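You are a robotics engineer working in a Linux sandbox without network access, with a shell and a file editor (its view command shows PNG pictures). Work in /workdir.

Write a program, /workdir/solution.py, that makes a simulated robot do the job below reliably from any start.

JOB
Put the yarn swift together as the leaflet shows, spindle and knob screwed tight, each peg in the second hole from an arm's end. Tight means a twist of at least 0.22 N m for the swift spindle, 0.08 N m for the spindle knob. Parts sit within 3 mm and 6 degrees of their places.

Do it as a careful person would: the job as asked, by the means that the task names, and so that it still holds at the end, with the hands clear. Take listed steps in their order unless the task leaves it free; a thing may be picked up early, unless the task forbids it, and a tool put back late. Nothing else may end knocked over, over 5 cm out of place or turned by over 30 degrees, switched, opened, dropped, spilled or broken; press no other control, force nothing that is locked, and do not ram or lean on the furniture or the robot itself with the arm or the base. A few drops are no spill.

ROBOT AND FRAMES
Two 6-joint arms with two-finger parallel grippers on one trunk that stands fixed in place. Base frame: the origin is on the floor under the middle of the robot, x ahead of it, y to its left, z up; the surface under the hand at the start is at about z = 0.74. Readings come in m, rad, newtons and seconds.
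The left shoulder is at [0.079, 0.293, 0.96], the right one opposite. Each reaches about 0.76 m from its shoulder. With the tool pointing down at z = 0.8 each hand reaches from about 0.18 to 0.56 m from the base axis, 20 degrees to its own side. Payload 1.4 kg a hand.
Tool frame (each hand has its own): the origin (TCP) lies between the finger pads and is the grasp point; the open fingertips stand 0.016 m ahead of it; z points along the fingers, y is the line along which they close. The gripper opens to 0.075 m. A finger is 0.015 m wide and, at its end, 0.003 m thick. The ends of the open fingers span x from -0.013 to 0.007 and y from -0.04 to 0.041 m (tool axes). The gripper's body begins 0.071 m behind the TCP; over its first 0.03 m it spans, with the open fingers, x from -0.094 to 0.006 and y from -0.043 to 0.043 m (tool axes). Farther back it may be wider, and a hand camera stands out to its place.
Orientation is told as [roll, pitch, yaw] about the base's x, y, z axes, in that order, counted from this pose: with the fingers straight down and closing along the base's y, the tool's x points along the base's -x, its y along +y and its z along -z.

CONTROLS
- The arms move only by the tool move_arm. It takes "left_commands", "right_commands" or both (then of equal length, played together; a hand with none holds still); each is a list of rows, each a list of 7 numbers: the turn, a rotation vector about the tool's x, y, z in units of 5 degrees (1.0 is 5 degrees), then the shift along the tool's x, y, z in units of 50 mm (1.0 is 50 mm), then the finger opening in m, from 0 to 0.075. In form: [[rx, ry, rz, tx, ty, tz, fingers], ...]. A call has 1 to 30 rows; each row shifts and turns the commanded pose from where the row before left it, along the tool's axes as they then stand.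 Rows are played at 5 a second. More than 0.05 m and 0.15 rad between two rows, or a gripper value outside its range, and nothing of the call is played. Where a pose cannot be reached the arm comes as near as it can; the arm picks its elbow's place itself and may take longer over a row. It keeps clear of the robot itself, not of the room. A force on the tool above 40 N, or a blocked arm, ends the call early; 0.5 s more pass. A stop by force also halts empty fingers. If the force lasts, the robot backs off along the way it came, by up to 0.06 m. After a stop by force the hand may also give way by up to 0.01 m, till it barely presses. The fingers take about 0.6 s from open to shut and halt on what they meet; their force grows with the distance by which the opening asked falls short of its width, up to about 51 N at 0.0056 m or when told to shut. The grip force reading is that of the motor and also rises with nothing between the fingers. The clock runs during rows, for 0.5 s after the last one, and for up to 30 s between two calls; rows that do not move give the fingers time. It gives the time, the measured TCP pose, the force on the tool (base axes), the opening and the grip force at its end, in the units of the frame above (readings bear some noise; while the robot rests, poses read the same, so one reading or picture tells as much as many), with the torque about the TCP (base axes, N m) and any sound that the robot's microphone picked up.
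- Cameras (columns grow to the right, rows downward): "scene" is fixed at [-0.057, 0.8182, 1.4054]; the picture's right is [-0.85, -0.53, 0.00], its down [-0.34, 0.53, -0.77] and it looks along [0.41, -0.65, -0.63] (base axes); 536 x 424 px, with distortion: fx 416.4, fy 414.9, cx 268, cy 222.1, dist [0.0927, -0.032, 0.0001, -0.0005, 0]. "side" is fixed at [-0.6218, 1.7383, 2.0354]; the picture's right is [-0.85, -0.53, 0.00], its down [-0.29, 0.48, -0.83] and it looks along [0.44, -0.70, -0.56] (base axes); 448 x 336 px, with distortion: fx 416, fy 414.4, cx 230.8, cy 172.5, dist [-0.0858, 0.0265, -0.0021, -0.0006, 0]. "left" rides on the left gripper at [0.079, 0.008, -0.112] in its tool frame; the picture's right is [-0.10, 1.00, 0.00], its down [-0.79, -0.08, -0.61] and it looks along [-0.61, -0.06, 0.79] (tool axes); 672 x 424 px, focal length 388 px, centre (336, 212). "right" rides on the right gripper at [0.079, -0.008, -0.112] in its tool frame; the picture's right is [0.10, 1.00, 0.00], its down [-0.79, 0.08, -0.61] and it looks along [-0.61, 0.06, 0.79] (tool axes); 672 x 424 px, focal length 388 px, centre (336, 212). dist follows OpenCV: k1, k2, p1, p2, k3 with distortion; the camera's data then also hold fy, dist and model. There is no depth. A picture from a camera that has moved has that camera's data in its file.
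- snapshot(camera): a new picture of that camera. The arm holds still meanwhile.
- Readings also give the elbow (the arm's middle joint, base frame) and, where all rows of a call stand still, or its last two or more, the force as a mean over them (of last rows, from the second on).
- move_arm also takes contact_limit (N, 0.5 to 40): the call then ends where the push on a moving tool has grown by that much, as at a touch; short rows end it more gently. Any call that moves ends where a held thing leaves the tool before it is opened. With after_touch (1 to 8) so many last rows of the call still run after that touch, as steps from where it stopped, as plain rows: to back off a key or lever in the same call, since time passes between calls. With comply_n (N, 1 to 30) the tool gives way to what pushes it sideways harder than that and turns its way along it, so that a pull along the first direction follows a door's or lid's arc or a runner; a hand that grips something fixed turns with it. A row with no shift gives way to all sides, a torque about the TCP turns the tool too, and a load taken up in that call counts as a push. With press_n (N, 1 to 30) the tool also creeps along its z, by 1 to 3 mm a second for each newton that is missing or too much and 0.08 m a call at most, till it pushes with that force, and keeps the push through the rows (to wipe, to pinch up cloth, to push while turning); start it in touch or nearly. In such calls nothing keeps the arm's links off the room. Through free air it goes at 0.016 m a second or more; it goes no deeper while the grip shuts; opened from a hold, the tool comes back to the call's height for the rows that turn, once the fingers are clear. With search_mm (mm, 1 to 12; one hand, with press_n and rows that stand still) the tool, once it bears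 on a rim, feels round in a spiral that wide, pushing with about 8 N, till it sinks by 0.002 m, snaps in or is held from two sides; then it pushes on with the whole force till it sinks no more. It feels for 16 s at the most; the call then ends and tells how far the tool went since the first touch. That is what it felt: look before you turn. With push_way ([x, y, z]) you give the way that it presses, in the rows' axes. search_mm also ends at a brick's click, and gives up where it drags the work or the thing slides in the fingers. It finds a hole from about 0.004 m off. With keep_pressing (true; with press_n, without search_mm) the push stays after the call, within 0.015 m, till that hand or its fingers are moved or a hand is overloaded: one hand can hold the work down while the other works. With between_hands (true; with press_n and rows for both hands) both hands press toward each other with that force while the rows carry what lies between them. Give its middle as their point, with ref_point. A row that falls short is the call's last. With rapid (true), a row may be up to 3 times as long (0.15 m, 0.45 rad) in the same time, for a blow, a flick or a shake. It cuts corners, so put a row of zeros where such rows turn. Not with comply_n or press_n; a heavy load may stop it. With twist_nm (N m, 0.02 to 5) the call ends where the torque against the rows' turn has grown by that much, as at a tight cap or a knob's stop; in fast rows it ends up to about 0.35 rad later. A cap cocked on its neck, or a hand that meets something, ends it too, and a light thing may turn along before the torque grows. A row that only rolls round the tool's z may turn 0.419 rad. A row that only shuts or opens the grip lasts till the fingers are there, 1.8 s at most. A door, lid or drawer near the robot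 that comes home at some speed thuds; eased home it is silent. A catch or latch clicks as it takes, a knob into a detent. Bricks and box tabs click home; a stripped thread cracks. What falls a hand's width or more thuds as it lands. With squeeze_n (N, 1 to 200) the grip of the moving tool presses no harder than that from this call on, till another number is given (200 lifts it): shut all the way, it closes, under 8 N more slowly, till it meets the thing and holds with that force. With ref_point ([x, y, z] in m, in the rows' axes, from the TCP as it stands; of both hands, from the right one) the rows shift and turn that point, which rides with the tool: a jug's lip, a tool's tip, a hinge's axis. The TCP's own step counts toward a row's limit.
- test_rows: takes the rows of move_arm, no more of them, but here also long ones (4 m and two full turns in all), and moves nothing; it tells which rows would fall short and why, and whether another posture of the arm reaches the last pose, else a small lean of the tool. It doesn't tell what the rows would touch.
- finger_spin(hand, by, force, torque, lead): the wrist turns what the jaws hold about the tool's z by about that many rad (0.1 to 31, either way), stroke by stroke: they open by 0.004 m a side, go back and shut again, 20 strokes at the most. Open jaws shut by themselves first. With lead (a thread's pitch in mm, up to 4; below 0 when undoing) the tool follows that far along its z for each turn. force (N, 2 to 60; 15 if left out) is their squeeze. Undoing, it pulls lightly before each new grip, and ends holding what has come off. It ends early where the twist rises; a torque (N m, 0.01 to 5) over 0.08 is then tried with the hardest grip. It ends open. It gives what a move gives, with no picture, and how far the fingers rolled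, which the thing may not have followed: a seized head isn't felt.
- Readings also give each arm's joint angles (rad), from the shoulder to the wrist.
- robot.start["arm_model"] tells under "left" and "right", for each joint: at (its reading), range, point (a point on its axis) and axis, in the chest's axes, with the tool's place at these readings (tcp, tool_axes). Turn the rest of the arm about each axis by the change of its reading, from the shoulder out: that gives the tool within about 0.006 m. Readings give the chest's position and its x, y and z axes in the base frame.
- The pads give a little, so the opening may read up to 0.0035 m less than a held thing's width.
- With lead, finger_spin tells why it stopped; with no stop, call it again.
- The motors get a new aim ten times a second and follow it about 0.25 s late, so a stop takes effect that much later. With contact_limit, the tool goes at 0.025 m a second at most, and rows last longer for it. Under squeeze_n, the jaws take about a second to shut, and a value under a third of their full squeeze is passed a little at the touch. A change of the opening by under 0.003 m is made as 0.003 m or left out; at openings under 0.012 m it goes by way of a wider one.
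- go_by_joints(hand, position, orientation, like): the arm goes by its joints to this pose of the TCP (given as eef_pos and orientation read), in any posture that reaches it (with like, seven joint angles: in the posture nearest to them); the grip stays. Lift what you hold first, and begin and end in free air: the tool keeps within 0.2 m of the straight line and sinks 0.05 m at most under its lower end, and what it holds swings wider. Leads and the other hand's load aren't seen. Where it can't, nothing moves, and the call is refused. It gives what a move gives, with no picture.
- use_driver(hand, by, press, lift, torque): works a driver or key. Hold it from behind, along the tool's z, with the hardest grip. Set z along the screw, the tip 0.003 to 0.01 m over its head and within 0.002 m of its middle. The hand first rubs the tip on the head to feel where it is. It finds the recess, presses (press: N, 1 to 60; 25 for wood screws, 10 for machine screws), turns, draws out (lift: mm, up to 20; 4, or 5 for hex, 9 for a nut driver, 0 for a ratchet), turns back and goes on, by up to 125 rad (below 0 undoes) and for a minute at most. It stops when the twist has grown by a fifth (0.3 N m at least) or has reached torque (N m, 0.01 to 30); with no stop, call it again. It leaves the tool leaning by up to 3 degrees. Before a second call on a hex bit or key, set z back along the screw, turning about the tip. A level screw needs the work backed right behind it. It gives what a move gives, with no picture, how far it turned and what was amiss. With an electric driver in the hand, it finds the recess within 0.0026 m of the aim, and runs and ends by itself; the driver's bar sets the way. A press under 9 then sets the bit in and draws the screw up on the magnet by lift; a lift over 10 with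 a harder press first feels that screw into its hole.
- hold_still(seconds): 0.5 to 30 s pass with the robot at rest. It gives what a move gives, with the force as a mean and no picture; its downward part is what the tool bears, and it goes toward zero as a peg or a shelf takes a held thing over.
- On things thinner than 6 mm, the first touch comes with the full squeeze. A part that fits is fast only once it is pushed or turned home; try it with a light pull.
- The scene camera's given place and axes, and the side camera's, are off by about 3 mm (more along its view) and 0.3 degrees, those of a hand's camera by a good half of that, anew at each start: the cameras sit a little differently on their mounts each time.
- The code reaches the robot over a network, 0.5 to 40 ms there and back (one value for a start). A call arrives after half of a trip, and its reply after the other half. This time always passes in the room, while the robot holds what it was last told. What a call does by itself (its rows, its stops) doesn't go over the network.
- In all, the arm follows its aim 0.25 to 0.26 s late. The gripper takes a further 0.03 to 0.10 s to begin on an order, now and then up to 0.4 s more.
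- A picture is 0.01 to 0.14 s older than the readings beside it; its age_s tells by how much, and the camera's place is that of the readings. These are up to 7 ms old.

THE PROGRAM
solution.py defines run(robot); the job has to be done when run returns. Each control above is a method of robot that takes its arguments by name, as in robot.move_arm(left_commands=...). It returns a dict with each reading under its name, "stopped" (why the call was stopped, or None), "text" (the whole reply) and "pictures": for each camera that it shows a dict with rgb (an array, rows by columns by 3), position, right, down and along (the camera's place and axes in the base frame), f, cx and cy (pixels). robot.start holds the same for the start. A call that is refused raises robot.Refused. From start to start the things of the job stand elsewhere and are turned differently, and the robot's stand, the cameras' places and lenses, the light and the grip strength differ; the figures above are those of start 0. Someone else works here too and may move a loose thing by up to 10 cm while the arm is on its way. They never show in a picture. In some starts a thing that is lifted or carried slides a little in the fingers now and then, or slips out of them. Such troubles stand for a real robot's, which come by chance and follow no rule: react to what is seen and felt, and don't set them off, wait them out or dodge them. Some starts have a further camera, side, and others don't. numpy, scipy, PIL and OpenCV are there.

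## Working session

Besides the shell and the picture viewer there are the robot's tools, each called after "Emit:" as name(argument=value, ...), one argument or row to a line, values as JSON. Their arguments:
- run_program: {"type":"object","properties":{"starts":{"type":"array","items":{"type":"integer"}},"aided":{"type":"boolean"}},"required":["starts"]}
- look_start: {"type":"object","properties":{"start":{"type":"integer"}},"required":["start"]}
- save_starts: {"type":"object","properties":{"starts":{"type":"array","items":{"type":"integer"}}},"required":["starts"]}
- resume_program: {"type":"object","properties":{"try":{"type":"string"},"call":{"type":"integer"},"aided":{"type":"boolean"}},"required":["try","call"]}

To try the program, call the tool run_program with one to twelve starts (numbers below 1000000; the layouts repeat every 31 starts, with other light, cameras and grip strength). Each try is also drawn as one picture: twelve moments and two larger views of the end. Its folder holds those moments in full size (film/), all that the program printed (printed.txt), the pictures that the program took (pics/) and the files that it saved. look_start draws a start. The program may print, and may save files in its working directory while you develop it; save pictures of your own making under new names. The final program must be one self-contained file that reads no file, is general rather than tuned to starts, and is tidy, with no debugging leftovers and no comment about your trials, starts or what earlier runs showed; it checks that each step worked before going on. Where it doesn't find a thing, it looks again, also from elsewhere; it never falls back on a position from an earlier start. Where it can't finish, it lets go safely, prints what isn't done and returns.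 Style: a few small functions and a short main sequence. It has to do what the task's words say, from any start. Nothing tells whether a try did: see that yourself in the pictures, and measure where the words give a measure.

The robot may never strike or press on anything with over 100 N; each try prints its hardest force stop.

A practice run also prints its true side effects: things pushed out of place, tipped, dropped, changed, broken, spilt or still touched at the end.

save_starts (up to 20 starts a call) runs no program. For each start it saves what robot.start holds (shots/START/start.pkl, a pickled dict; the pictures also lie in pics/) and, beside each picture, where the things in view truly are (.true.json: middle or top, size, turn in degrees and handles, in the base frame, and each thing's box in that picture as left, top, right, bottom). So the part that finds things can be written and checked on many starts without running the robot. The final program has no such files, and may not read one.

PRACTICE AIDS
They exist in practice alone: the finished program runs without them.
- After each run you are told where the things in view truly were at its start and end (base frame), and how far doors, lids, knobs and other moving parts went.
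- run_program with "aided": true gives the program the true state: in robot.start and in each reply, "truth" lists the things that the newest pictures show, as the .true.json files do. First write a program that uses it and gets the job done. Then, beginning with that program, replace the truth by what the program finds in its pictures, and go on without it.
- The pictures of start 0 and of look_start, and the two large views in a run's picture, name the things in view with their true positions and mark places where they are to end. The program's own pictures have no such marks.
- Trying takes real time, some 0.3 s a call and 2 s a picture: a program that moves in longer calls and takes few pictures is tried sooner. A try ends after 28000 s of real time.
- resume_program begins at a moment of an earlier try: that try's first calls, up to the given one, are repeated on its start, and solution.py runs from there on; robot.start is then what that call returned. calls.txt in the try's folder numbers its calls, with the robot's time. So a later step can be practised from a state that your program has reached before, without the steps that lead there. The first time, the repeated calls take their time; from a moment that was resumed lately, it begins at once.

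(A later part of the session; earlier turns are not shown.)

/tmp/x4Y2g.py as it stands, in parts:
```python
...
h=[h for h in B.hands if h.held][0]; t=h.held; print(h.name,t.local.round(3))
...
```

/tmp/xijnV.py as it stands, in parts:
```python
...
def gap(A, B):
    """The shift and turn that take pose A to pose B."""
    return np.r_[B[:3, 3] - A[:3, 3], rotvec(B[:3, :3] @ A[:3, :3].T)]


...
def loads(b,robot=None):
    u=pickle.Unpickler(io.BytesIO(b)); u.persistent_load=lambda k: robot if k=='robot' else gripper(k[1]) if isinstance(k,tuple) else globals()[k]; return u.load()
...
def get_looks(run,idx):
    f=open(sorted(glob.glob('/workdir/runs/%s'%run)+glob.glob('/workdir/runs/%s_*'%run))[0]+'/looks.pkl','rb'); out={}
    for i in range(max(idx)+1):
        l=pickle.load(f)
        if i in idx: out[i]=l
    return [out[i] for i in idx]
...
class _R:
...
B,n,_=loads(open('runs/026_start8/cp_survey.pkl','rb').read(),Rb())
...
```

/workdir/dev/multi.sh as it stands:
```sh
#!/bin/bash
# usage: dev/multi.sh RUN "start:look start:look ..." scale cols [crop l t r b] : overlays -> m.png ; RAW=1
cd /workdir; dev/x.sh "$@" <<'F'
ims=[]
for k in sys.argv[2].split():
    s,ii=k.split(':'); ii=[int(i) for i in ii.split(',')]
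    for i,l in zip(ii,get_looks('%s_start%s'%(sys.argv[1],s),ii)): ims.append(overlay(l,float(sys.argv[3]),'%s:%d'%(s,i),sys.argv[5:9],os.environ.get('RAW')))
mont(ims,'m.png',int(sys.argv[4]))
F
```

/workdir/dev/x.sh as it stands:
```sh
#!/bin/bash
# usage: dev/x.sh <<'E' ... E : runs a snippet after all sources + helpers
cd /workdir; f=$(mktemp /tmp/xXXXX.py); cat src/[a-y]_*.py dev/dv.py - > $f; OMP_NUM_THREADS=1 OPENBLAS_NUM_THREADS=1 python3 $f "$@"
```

Emit:
run_program(
  starts=[25,56,87,8,39,20,51],
  aided=true,
)

```text
start 25: the program ran to its end; ended at 196 s after 78 calls; force stops 0; side effects: none; picture: runs/028_start25/film.png
truly, at the start (base frame, m): lower swift foot middle [0.202, 0.008, 0.752], turned -83.0 degrees; upper swift foot middle [0.523, 0.368, 0.752], turned 76.0 degrees; bearing ring middle [0.398, 0.149, 0.745], turned -106.0 degrees; swift arm middle [0.294, 0.328, 0.748], turned -87.0 degrees; swift arm middle [0.327, -0.143, 0.748], turned -88.0 degrees; yarn peg middle [0.485, -0.206, 0.805], turned -121.0 degrees; yarn peg middle [0.533, -0.235, 0.805], turned -121.0 degrees; yarn peg middle [0.457, -0.253, 0.805], turned -121.0 degrees; yarn peg middle [0.505, -0.282, 0.805], turned -121.0 degrees; swift spindle middle [0.653, -0.253, 0.758], turned 64.0 degrees; spindle knob middle [0.464, 0.044, 0.751], turned 56.0 degrees; red t-shirt middle [0.395, -0.77, 0.742], its own corners (two of the hem, then the upper outer ends) [[0.177, -0.637, 0.742], [0.204, -0.937, 0.743], [0.516, -0.99, 0.743], [0.475, -0.531, 0.743]], the middle of its top edge [0.574, -0.754, 0.742], 100% lying open; peg block middle [0.517, -0.207, 0.755], turned -121.0 degrees
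truly, at the end (base frame, m): lower swift foot middle [0.471, -0.062, 0.752], turned -129.0 degrees; upper swift foot middle [0.523, 0.368, 0.752], turned 76.0 degrees; bearing ring middle [0.398, 0.149, 0.745], turned -106.0 degrees; swift arm middle [0.294, 0.328, 0.748], turned -87.0 degrees; swift arm middle [0.327, -0.143, 0.748], turned -88.0 degrees; yarn peg middle [0.485, -0.206, 0.805], turned -121.0 degrees; yarn peg middle [0.533, -0.235, 0.805], turned -121.0 degrees; yarn peg middle [0.457, -0.253, 0.805], turned -121.0 degrees; yarn peg middle [0.505, -0.282, 0.805], turned -121.0 degrees; swift spindle middle [0.653, -0.253, 0.758], turned 64.0 degrees; spindle knob middle [0.464, 0.044, 0.751], turned 56.0 degrees; peg block middle [0.517, -0.207, 0.755], turned -121.0 degrees; leaflet middle [0.713, 0.147, 0.873], turned -94.0 degrees
the left arm was stopped: it fell short; trying again
the right arm was stopped: it fell short; trying again
the left arm was stopped: it fell short; trying again
lower foot [0.2  0.01 0.75] True

start 56: the program ran to its end; ended at 107 s after 43 calls; force stops 0; side effects: none; picture: runs/028_start56/film.png
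truly, at the start (base frame, m): lower swift foot middle [0.202, 0.008, 0.752], turned -83.0 degrees; upper swift foot middle [0.523, 0.368, 0.752], turned 76.0 degrees; bearing ring middle [0.398, 0.149, 0.745], turned -106.0 degrees; swift arm middle [0.294, 0.328, 0.748], turned -87.0 degrees; swift arm middle [0.327, -0.143, 0.748], turned -88.0 degrees; yarn peg middle [0.485, -0.206, 0.805], turned -121.0 degrees; yarn peg middle [0.533, -0.235, 0.805], turned -121.0 degrees; yarn peg middle [0.457, -0.253, 0.805], turned -121.0 degrees; yarn peg middle [0.505, -0.282, 0.805], turned -121.0 degrees; swift spindle middle [0.653, -0.253, 0.758], turned 64.0 degrees; spindle knob middle [0.464, 0.044, 0.751], turned 56.0 degrees; red t-shirt middle [0.395, -0.77, 0.742], its own corners (two of the hem, then the upper outer ends) [[0.177, -0.637, 0.742], [0.204, -0.937, 0.743], [0.516, -0.99, 0.743], [0.475, -0.531, 0.743]], the middle of its top edge [0.574, -0.754, 0.742], 100% lying open; leaflet middle [0.713, 0.147, 0.873], turned -94.0 degrees; peg block middle [0.517, -0.207, 0.755], turned -121.0 degrees
truly, at the end (base frame, m): lower swift foot middle [0.473, -0.059, 0.752], turned -126.0 degrees; upper swift foot middle [0.523, 0.368, 0.752], turned 76.0 degrees; bearing ring middle [0.398, 0.149, 0.745], turned -106.0 degrees; swift arm middle [0.294, 0.328, 0.748], turned -87.0 degrees; swift arm middle [0.327, -0.143, 0.748], turned -88.0 degrees; yarn peg middle [0.485, -0.206, 0.805], turned -121.0 degrees; yarn peg middle [0.533, -0.235, 0.805], turned -121.0 degrees; yarn peg middle [0.457, -0.253, 0.805], turned -121.0 degrees; yarn peg middle [0.505, -0.282, 0.805], turned -121.0 degrees; swift spindle middle [0.653, -0.253, 0.758], turned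 64.0 degrees; spindle knob middle [0.464, 0.044, 0.751], turned 56.0 degrees; peg block middle [0.517, -0.207, 0.755], turned -121.0 degrees; leaflet middle [0.713, 0.147, 0.873], turned -94.0 degrees
lower foot [0.2  0.02 0.75] True

start 87: the program ran to its end; ended at 144 s after 38 calls; force stops 0; side effects: none; picture: runs/028_start87/film.png
truly, at the start (base frame, m): lower swift foot middle [0.202, 0.008, 0.752], turned -83.0 degrees; upper swift foot middle [0.523, 0.368, 0.752], turned 76.0 degrees; bearing ring middle [0.398, 0.149, 0.745], turned -106.0 degrees; swift arm middle [0.294, 0.328, 0.748], turned -87.0 degrees; swift arm middle [0.327, -0.143, 0.748], turned -88.0 degrees; yarn peg middle [0.485, -0.206, 0.805], turned -121.0 degrees; yarn peg middle [0.533, -0.235, 0.805], turned -121.0 degrees; yarn peg middle [0.457, -0.253, 0.805], turned -121.0 degrees; yarn peg middle [0.505, -0.282, 0.805], turned -121.0 degrees; swift spindle middle [0.653, -0.253, 0.758], turned 64.0 degrees; spindle knob middle [0.464, 0.044, 0.751], turned 56.0 degrees; peg block middle [0.517, -0.207, 0.755], turned -121.0 degrees
truly, at the end (base frame, m): lower swift foot middle [0.203, 0.008, 0.752], turned -83.0 degrees; upper swift foot middle [0.523, 0.368, 0.752], turned 76.0 degrees; bearing ring middle [0.398, 0.149, 0.745], turned -106.0 degrees; swift arm middle [0.294, 0.328, 0.748], turned -87.0 degrees; swift arm middle [0.327, -0.143, 0.748], turned -88.0 degrees; yarn peg middle [0.485, -0.206, 0.805], turned -121.0 degrees; yarn peg middle [0.533, -0.235, 0.805], turned -121.0 degrees; yarn peg middle [0.457, -0.253, 0.805], turned -121.0 degrees; yarn peg middle [0.505, -0.282, 0.805], turned -121.0 degrees; swift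 spindle middle [0.653, -0.253, 0.758], turned 64.0 degrees; spindle knob middle [0.464, 0.044, 0.751], turned 56.0 degrees; peg block middle [0.517, -0.207, 0.755], turned -121.0 degrees
lower foot [0.19 0.01 0.75] False

start 8: the program ran to its end; ended at 63 s after 28 calls; force stops 0; side effects: none; picture: runs/028_start8/film.png
truly, at the start (base frame, m): lower swift foot middle [0.512, 0.233, 0.752], turned -94.0 degrees; upper swift foot middle [0.335, 0.402, 0.752], turned -83.0 degrees; bearing ring middle [0.348, 0.219, 0.745], turned 173.0 degrees; swift arm middle [0.203, 0.201, 0.748], turned 88.0 degrees; swift arm middle [0.307, -0.054, 0.748], turned -102.0 degrees; yarn peg middle [0.47, -0.195, 0.805], turned -87.0 degrees; yarn peg middle [0.525, -0.192, 0.805], turned -87.0 degrees; yarn peg middle [0.472, -0.25, 0.805], turned -87.0 degrees; yarn peg middle [0.528, -0.247, 0.805], turned -87.0 degrees; swift spindle middle [0.522, -0.122, 0.795], turned -87.0 degrees; spindle knob middle [0.445, -0.035, 0.751], turned -26.0 degrees; red t-shirt middle [0.395, -0.719, 0.742], its own corners (two of the hem, then the upper outer ends) [[0.178, -0.587, 0.742], [0.204, -0.887, 0.743], [0.516, -0.94, 0.743], [0.476, -0.481, 0.743]], the middle of its top edge [0.575, -0.704, 0.742], 100% lying open; peg block middle [0.497, -0.179, 0.755], turned -87.0 degrees
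truly, at the end (base frame, m): lower swift foot middle [0.512, 0.233, 0.752], turned -94.0 degrees; upper swift foot middle [0.335, 0.402, 0.752], turned -83.0 degrees; bearing ring middle [0.348, 0.219, 0.745], turned 173.0 degrees; swift arm middle [0.489, 0.555, 0.748], turned 173.0 degrees; swift arm middle [0.307, -0.054, 0.748], turned -102.0 degrees; yarn peg middle [0.47, -0.195, 0.805], turned -87.0 degrees; yarn peg middle [0.525, -0.192, 0.805], turned -87.0 degrees; yarn peg middle [0.472, -0.25, 0.805], turned -87.0 degrees; yarn peg middle [0.528, -0.247, 0.805], turned -87.0 degrees; swift spindle middle [0.522, -0.122, 0.795], turned -87.0 degrees; spindle knob middle [0.445, -0.035, 0.751], turned -26.0 degrees; red t-shirt middle [0.395, -0.719, 0.742], its own corners (two of the hem, then the upper outer ends) [[0.178, -0.587, 0.742], [0.204, -0.887, 0.743], [0.516, -0.94, 0.743], [0.476, -0.481, 0.743]], the middle of its top edge [0.575, -0.704, 0.742], 100% lying open
lower arm [0.21 0.2  0.75] True

start 39: the program ran to its end; ended at 87 s after 29 calls; force stops 0; side effects: none; picture: runs/028_start39/film.png
truly, at the start (base frame, m): lower swift foot middle [0.512, 0.233, 0.752], turned -94.0 degrees; upper swift foot middle [0.335, 0.402, 0.752], turned -83.0 degrees; bearing ring middle [0.348, 0.219, 0.745], turned 173.0 degrees; swift arm middle [0.203, 0.201, 0.748], turned 88.0 degrees; swift arm middle [0.307, -0.054, 0.748], turned -102.0 degrees; yarn peg middle [0.47, -0.195, 0.805], turned -87.0 degrees; yarn peg middle [0.525, -0.192, 0.805], turned -87.0 degrees; yarn peg middle [0.472, -0.25, 0.805], turned -87.0 degrees; yarn peg middle [0.528, -0.247, 0.805], turned -87.0 degrees; swift spindle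 middle [0.522, -0.122, 0.795], turned -87.0 degrees; spindle knob middle [0.445, -0.035, 0.751], turned -26.0 degrees; red t-shirt middle [0.395, -0.719, 0.742], its own corners (two of the hem, then the upper outer ends) [[0.178, -0.587, 0.742], [0.204, -0.887, 0.743], [0.516, -0.94, 0.743], [0.476, -0.481, 0.743]], the middle of its top edge [0.575, -0.704, 0.742], 100% lying open; peg block middle [0.497, -0.179, 0.755], turned -87.0 degrees; leaflet middle [0.712, 0.104, 0.873], turned -87.0 degrees
truly, at the end (base frame, m): lower swift foot middle [0.512, 0.233, 0.752], turned -94.0 degrees; upper swift foot middle [0.335, 0.402, 0.752], turned -83.0 degrees; bearing ring middle [0.348, 0.219, 0.745], turned 173.0 degrees; swift arm middle [0.485, -0.344, 0.748], turned -14.0 degrees; swift arm middle [0.307, -0.054, 0.748], turned -102.0 degrees; yarn peg middle [0.47, -0.195, 0.805], turned -87.0 degrees; yarn peg middle [0.525, -0.192, 0.805], turned -87.0 degrees; yarn peg middle [0.472, -0.25, 0.805], turned -87.0 degrees; yarn peg middle [0.528, -0.247, 0.805], turned -87.0 degrees; swift spindle middle [0.522, -0.122, 0.795], turned -87.0 degrees; spindle knob middle [0.445, -0.035, 0.751], turned -26.0 degrees; peg block middle [0.497, -0.179, 0.755], turned -87.0 degrees; red t-shirt middle [0.395, -0.719, 0.742], its own corners (two of the hem, then the upper outer ends) [[0.178, -0.587, 0.742], [0.204, -0.887, 0.743], [0.516, -0.94, 0.743], [0.476, -0.481, 0.743]], the middle of its top edge [0.575, -0.704, 0.742], 100% lying open
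lower arm [0.21 0.2  0.75] True

start 20: the program ran to its end; ended at 167 s after 73 calls; force stops 1, the hardest at 40 N; side effects: none; picture: runs/028_start20/film.png
truly, at the start (base frame, m): lower swift foot middle [0.411, 0.145, 0.752], turned 1.0 degrees; upper swift foot middle [0.398, 0.37, 0.752], turned -119.0 degrees; bearing ring middle [0.517, 0.048, 0.745], turned 65.0 degrees; swift arm middle [0.204, 0.327, 0.748], turned -89.0 degrees; swift arm middle [0.27, -0.144, 0.748], turned -96.0 degrees; yarn peg middle [0.388, -0.17, 0.805], turned -78.0 degrees; yarn peg middle [0.442, -0.158, 0.805], turned -78.0 degrees; yarn peg middle [0.399, -0.224, 0.805], turned -78.0 degrees; yarn peg middle [0.454, -0.212, 0.805], turned -78.0 degrees; swift spindle middle [0.542, -0.066, 0.756], turned -95.0 degrees; spindle knob middle [0.368, 0.075, 0.751], turned -165.0 degrees; peg block middle [0.412, -0.149, 0.755], turned -78.0 degrees; red t-shirt middle [0.395, -0.72, 0.742], its own corners (two of the hem, then the upper outer ends) [[0.177, -0.587, 0.742], [0.204, -0.887, 0.743], [0.516, -0.94, 0.743], [0.475, -0.481, 0.743]], the middle of its top edge [0.574, -0.704, 0.742], 100% lying open; leaflet middle [0.702, 0.089, 0.873], turned -87.0 degrees
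truly, at the end (base frame, m): lower swift foot middle [0.411, 0.145, 0.752], turned 1.0 degrees; upper swift foot middle [0.398, 0.37, 0.752], turned -119.0 degrees; bearing ring middle [0.517, 0.048, 0.745], turned 65.0 degrees; swift arm middle [0.522, -0.339, 0.748], turned 169.0 degrees; swift arm middle [0.27, -0.144, 0.748], turned -96.0 degrees; yarn peg middle [0.388, -0.17, 0.805], turned -78.0 degrees; yarn peg middle [0.442, -0.158, 0.805], turned -78.0 degrees; yarn peg middle [0.399, -0.224, 0.805], turned -78.0 degrees; yarn peg middle [0.454, -0.212, 0.805], turned -78.0 degrees; swift spindle middle [0.542, -0.066, 0.756], turned -95.0 degrees; spindle knob middle [0.368, 0.075, 0.751], turned -165.0 degrees; peg block middle [0.412, -0.149, 0.755], turned -78.0 degrees; red t-shirt middle [0.395, -0.72, 0.742], its own corners (two of the hem, then the upper outer ends) [[0.177, -0.587, 0.742], [0.204, -0.887, 0.743], [0.516, -0.94, 0.743], [0.475, -0.481, 0.743]], the middle of its top edge [0.574, -0.704, 0.742], 100% lying open
the left arm was stopped: stopped in row 1 (left hand): the force on the tool passed its limit at 40 N (the readings are from after the stop); the commanded pose is now the measured one; trying again
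the left arm was stopped: stopped in row 4 (left hand): the held thing left the tool; the commanded pose is now the measured one; trying again
lower arm [0.2  0.33 0.75] True

start 51: the program ran to its end; ended at 111 s after 45 calls; force stops 0; side effects: none; picture: runs/028_start51/film.png
truly, at the start (base frame, m): lower swift foot middle [0.411, 0.146, 0.752], turned 1.0 degrees; upper swift foot middle [0.398, 0.37, 0.752], turned -119.0 degrees; bearing ring middle [0.517, 0.049, 0.745], turned 65.0 degrees; swift arm middle [0.204, 0.327, 0.748], turned -89.0 degrees; swift arm middle [0.27, -0.143, 0.748], turned -96.0 degrees; yarn peg middle [0.388, -0.17, 0.805], turned -78.0 degrees; yarn peg middle [0.442, -0.158, 0.805], turned -78.0 degrees; yarn peg middle [0.399, -0.224, 0.805], turned -78.0 degrees; yarn peg middle [0.454, -0.212, 0.805], turned -78.0 degrees; swift spindle middle [0.542, -0.065, 0.756], turned -95.0 degrees; spindle knob middle [0.368, 0.075, 0.751], turned -165.0 degrees; peg block middle [0.412, -0.149, 0.755], turned -78.0 degrees; red t-shirt middle [0.395, -0.719, 0.742], its own corners (two of the hem, then the upper outer ends) [[0.178, -0.587, 0.742], [0.204, -0.887, 0.743], [0.516, -0.94, 0.743], [0.476, -0.481, 0.743]], the middle of its top edge [0.575, -0.704, 0.742], 100% lying open; leaflet middle [0.702, 0.089, 0.873], turned -87.0 degrees
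truly, at the end (base frame, m): lower swift foot middle [0.411, 0.146, 0.752], turned 1.0 degrees; upper swift foot middle [0.398, 0.37, 0.752], turned -119.0 degrees; bearing ring middle [0.517, 0.049, 0.745], turned 65.0 degrees; swift arm middle [0.442, 0.563, 0.748], turned 169.0 degrees; swift arm middle [0.27, -0.143, 0.748], turned -96.0 degrees; yarn peg middle [0.388, -0.17, 0.805], turned -78.0 degrees; yarn peg middle [0.442, -0.158, 0.805], turned -78.0 degrees; yarn peg middle [0.399, -0.224, 0.805], turned -78.0 degrees; yarn peg middle [0.454, -0.212, 0.805], turned -78.0 degrees; swift spindle middle [0.542, -0.065, 0.756], turned -95.0 degrees; spindle knob middle [0.368, 0.075, 0.751], turned -165.0 degrees; red t-shirt middle [0.395, -0.719, 0.742], its own corners (two of the hem, then the upper outer ends) [[0.178, -0.587, 0.742], [0.204, -0.887, 0.743], [0.516, -0.94, 0.743], [0.476, -0.481, 0.743]], the middle of its top edge [0.575, -0.704, 0.742], 100% lying open
the fingers have not closed on the lower arm; trying again
lower arm [0.21 0.33 0.75] True
```

```bash
cd /workdir; for s in 56 87 20; do echo "== $s"; awk '/>> site/{f=1} f&&n++<20' runs/028_start$s/log.txt | cut -c1-210; done; for s in 25 8 39 51; do echo "== $s"; grep ">> draw\|truth lower\|TROUB\|PLAN" runs/028_start$s/log.txt | cut -c1-140; done
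```

```text
== 56
>> site 4.8 905 [0.38 0.26] 60
    truth lower foot [0.202, 0.008, 0.752] y-83 est y-83 est-true [-3.1  7.7 -0.1]
>> draw lower foot right -1.9913953949225212 [0.06 0.01 0.   0.   0.   0.  ]
   #20 62.7s r 1r  [0.1672, -0.5802, 0.9473] F [-1.2, 0.4, 0.0] M [-0.04, -0.01, -0.01] g 0.0000 36 
   #21 66.0s l 12r  [0.1704, 0.5635, 0.9546] F [0.4, 0.0, 0.2] M [-0.02, -0.03, 0.01] g 0.0750 0 
   #22 72.2s r 25r  [0.1961, 0.0132, 0.7986] F [-0.3, -0.4, 0.2] M [-0.02, -0.02, 0.03] g 0.0000 36 
 look 9 right Lfoot(0,-1,1|0.3) Larm Uarm
   #24 76.4s r 16r  [0.2161, 0.0166, 0.7688] F [1.5, 0.8, 0.5] M [0.0, 0.06, 0.0] g 0.0000 36 
   #25 78.0s r 5r  [0.2152, 0.014, 0.8245] F [-0.8, 0.0, -0.2] M [-0.03, -0.03, 0.04] g 0.0000 36 
   #26 80.5s r 8r  [0.3057, -0.0576, 0.9132] F [1.0, 1.3, 0.0] M [0.0, 0.03, -0.01] g 0.0747 0 
 look 10 right Uarm(2,0,-0|0.1) ring knob Ufoot.
   found lower foot [0.202, 0.015, 0.752] 
    truth lower foot [0.205, 0.008, 0.752] y-83 est y-83 est-true [-3.5  7.3  0. ]
PLAN relay lower foot 13.4 ('right', array([ 3.14,  0.6 , -0.07,  0.04,  0.18]), array([ 0.47, -0.05]))
   #28 90.1s r 9r  [0.22, -0.0733, 0.8122] F [1.8, 0.3, -0.2] M [-0.01, -0.04, -0.01] g 0.0566 0 
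 look 11 right Uarm Lfoot Ufoot ring Larm
   #30 91.4s r 2r  [0.2131, -0.0563, 0.7993] F [-0.1, -1.4, 0.9] M [-0.03, 0.04, -0.01] g 0.0566 0 
   #31 92.7s r 3r  [0.2102, -0.0573, 0.7741] F [-1.0, -1.8, 0.8] M [0.03, -0.03, 0.02] g 0.0566 0 
 look 12 right Lfoot(-1,-0,0|0.2) Uarm Ufoot ring
   #33 93.8s r 1r  [0.2084, -0.0585, 0.7685] F [0.6, -0.6, 0.1] M [0.01, 0.01, 0.02] g 0.0566 0 
== 87
>> site 5.2 859 [0.38 0.18] 90
    truth lower foot [0.202, 0.008, 0.752] y-83 est y-83 est-true [-10.6   2.9  -0.2]
>> draw lower foot right -1.8525217296293164 [ 0.06  0.01 -0.    0.    0.    0.  ]
   #31 126.2s r 1r  [0.1771, -0.5746, 0.9538] F [-0.5, 0.6, 0.1] M [0.02, -0.01, 0.0] g 0.0000 40 
   #32 129.6s l 13r  [0.1706, 0.5708, 0.9539] F [0.4, 1.0, 0.5] M [-0.05, -0.02, -0.02] g 0.0751 0 
   #33 135.6s r 24r  [0.1955, 0.0149, 0.7988] F [0.2, 0.1, -0.6] M [0.0, 0.0, -0.03] g 0.0000 39 
 look 13 right Lfoot(2,-1,0|0.1) Larm Uarm
   #35 139.8s r 17r  [0.2182, 0.0173, 0.7688] F [-2.1, -0.6, 0.8] M [-0.01, 0.03, -0.03] g 0.0000 39 
   #36 141.3s r 5r  [0.2167, 0.0141, 0.8265] F [-0.9, -0.6, -0.3] M [0.05, 0.03, -0.01] g 0.0000 39 
   #37 143.8s r 8r  [0.3101, -0.0596, 0.9134] F [0.3, 0.0, 0.8] M [0.01, 0.0, -0.06] g 0.0751 0 
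 look 14 right Uarm(1,-1,-0|0.1) ring knob Ufoot.
   found lower foot [0.192, 0.011, 0.752] 
    truth lower foot [0.203, 0.008, 0.752] y-83 est y-83 est-true [-10.5   2.8  -0. ]
PLAN relay lower foot inf None
== 20
>> site 0.6 0 [0.41 0.15] 1
    truth lower arm [0.204, 0.327, 0.748] y-89 est y-88 est-true [-5.6  0.2 -0. ]
>> draw lower arm left -0.4872297291961798 [ 0.04  0.   -0.    0.    0.    0.  ]
   #16 62.1s l 1r  [0.1786, 0.3451, 0.937] F [0.1, -0.3, 0.2] M [-0.01, -0.03, 0.0] g 0.0000 40 
   #17 67.2s l 20r  [0.2108, 0.3292, 0.7834] F [1.1, -0.2, 0.3] M [-0.06, 0.02, 0.0] g 0.0000 40 
 look 7 left Larm(-2,2,1|0.6)
   #19 68.2s l 1r  [0.2069, 0.3316, 0.783] F [0.6, -0.5, -1.0] M [-0.05, 0.07, 0.04] g 0.0000 40 
   #20 71.7s l 15r  [0.2127, 0.3324, 0.7556] F [-1.0, -0.8, 1.4] M [-0.02, -0.02, 0.0] g 0.0000 40 
   #21 73.3s l 5r  [0.2119, 0.3323, 0.8141] F [-0.6, -0.3, -0.2] M [0.02, 0.0, 0.0] g 0.0000 40 
   #22 76.0s l 9r  [0.2256, 0.307, 0.9358] F [0.3, -0.1, 1.3] M [0.03, 0.05, 0.0] g 0.0749 0 
 look 8 left Lfoot Ufoot(-1,0,0|0.2)
   #24 79.5s l 8r  [0.2669, 0.3942, 0.9297] F [-0.2, -0.2, -0.3] M [-0.01, 0.0, 0.01] g 0.0749 0 
 look 9 left Ufoot
   found lower arm [0.215, 0.328, 0.748] 
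    truth lower arm [0.22, 0.328, 0.748] y-90 est y-89 est-true [-4.7  0.2 -0. ]
PLAN relay lower arm 4.5 ('left', array([3.14, 0.15, 0.  , 0.03, 0.18]), array([0.37, 0.56]))
   #26 87.1s l 6r  [0.2313, 0.3284, 0.8133] F [-0.4, 0.2, 0.3] M [-0.02, 0.03, -0.02] g 0.0449 0 
 look 10 left Larm(-3,-2,0|0.6) Ufoot(0,-1,1|0.3)
   #28 88.3s l 2r  [0.2221, 0.3289, 0.7907] F [0.2, -0.1, 1.0] M [-0.06, 0.02, -0.02] g 0.0449 0 
   #29 89.2s l 2r  [0.2203, 0.3326, 0.7671] F [-0.1, -0.5, 1.1] M [0.0, 0.04, -0.01] g 0.0449 0 
== 25
    truth lower foot [0.202, 0.008, 0.752] y-83 est y-83 est-true [-0.2  2.6 -0.1]
    truth lower foot [0.202, 0.008, 0.752] y-83 est y-83 est-true [-0.2  2.6 -0.1]
PLAN relay lower foot 7.5 ('left', array([ 0.  ,  0.  ,  0.07,  0.04, -0.18]), array([0.41, 0.41]))
TROUBLE job the left arm was stopped: it fell short
    truth lower foot [0.202, 0.008, 0.752] y-83 est y-83 est-true [-3.9  2.4 -0.1]
>> draw lower foot left -1.9972027718678447 [ 0.06  0.01 -0.    0.    0.    0.  ]
    truth lower foot [0.202, 0.008, 0.752] y-83 est y-83 est-true [-0.3  3.6 -0. ]
PLAN relay lower foot 13.2 ('right', array([ 3.14,  0.45, -0.07,  0.04,  0.18]), array([ 0.47, -0.04]))
TROUBLE job the right arm was stopped: it fell short
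    truth lower foot [0.202, 0.008, 0.752] y-83 est y-83 est-true [-2.3  2.2 -0.2]
>> draw lower foot left -1.9977889589278228 [ 0.06  0.01 -0.    0.    0.    0.  ]
    truth lower foot [0.204, 0.009, 0.752] y-83 est y-83 est-true [-2.   1.6 -0. ]
PLAN relay lower foot 16.5 ('left', array([ 0.  , -0.3 ,  0.05,  0.04, -0.18]), array([0.4 , 0.33]))
TROUBLE job the left arm was stopped: it fell short
    truth lower foot [0.204, 0.009, 0.752] y-83 est y-83 est-true [-2.   1.6 -0. ]
>> draw lower foot left -2.0008092868984715 [0.06 0.01 0.   0.   0.   0.  ]
    truth lower foot [0.205, 0.009, 0.752] y-84 est y-83 est-true [-2.8  2.3 -0. ]
PLAN relay lower foot 16.9 ('right', array([ 3.14,  0.6 , -0.07,  0.04,  0.18]), array([ 0.47, -0.06]))
== 8
    truth lower arm [0.203, 0.201, 0.748] y88 est y-92 est-true [ 3.9  2.7 -0. ]
    truth lower arm [0.203, 0.201, 0.748] y88 est y-92 est-true [ 3.9  2.7 -0. ]
PLAN relay lower arm 12.6 ('left', array([ 0.  ,  0.3 , -0.04,  0.03, -0.18]), array([0.49, 0.56]))
== 39
    truth lower arm [0.203, 0.201, 0.748] y88 est y-92 est-true [ 3.8 -0.5  0. ]
    truth lower arm [0.203, 0.201, 0.748] y88 est y-92 est-true [ 3.8 -0.5  0. ]
PLAN relay lower arm 8.0 ('right', array([ 3.14,  0.15, -0.04,  0.03,  0.18]), array([ 0.49, -0.35]))
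== 51
    truth lower arm [0.204, 0.327, 0.748] y-89 est y-88 est-true [-4.6  1.1  0.1]
>> draw lower arm left -0.9441581500529578 [ 0.04  0.   -0.    0.    0.    0.  ]
    truth lower arm [0.216, 0.328, 0.748] y-89 est y-89 est-true [-5.5  1.6 -0. ]
PLAN relay lower arm 6.2 ('left', array([3.14, 0.3 , 0.  , 0.03, 0.18]), array([0.43, 0.57]))
TROUBLE job the fingers have not closed on the lower arm
    truth lower arm [0.207, 0.329, 0.748] y-89 est y-89 est-true [3.1 0.5 0. ]
    truth lower arm [0.207, 0.329, 0.748] y-89 est y-89 est-true [3.1 0.5 0. ]
PLAN relay lower arm 6.7 ('left', array([3.14, 0.3 , 0.03, 0.03, 0.18]), array([0.43, 0.57]))
```

```bash
cd /workdir; sed -n '/^24\b/p;/^25\b/p' runs/028_start56/calls.txt | cut -c1-200; ls runs/028_start56/film; dev/multi.sh 028 "56:9 87:13 20:7 25:10" 0.9 2; dev/x.sh <<'E'
for run,i,end in (('028_start56',10,[0.2161, 0.0166, 0.7688]),('028_start87',14,[0.2182, 0.0173, 0.7688]),('028_start20',8,[0.2127, 0.3324, 0.7556])):
    l0,l=get_looks(run,[i-1,i]); B=loads(l0['state'],_R()); h=B.hands[l0['side']=='right']
    T=l0['hands'][l0['side']=='right'][0]
    print(run,'read',h.arm.read[:3,3].round(4),'true',T[:3,3].round(4),'end true ~',(np.array(end)+T[:3,3]-h.arm.read[:3,3]).round(4),'lag',(gap(h.arm.read,h.command)[:3]*1000).round(1))
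E
```

```text
24 76.4 s move_arm
25 78.0 s move_arm
00_0s.png
01_9s.png
02_28s.png
03_36s.png
04_44s.png
05_60s.png
06_66s.png
07_78s.png
08_90s.png
09_96s.png
10_107s.png
11_107s.png
028_start56 read [0.2  0.01 0.8 ] true [0.2  0.01 0.8 ] end true ~ [0.22 0.01 0.77] lag [ 0.2  1.5 -2.3]
028_start87 read [0.2  0.01 0.8 ] true [0.19 0.01 0.8 ] end true ~ [0.21 0.01 0.77] lag [-0.7 -0.3 -1.5]
028_start20 read [0.21 0.33 0.78] true [0.21 0.32 0.79] end true ~ [0.21 0.33 0.76] lag [-0.3  0.8 -0.5]
```

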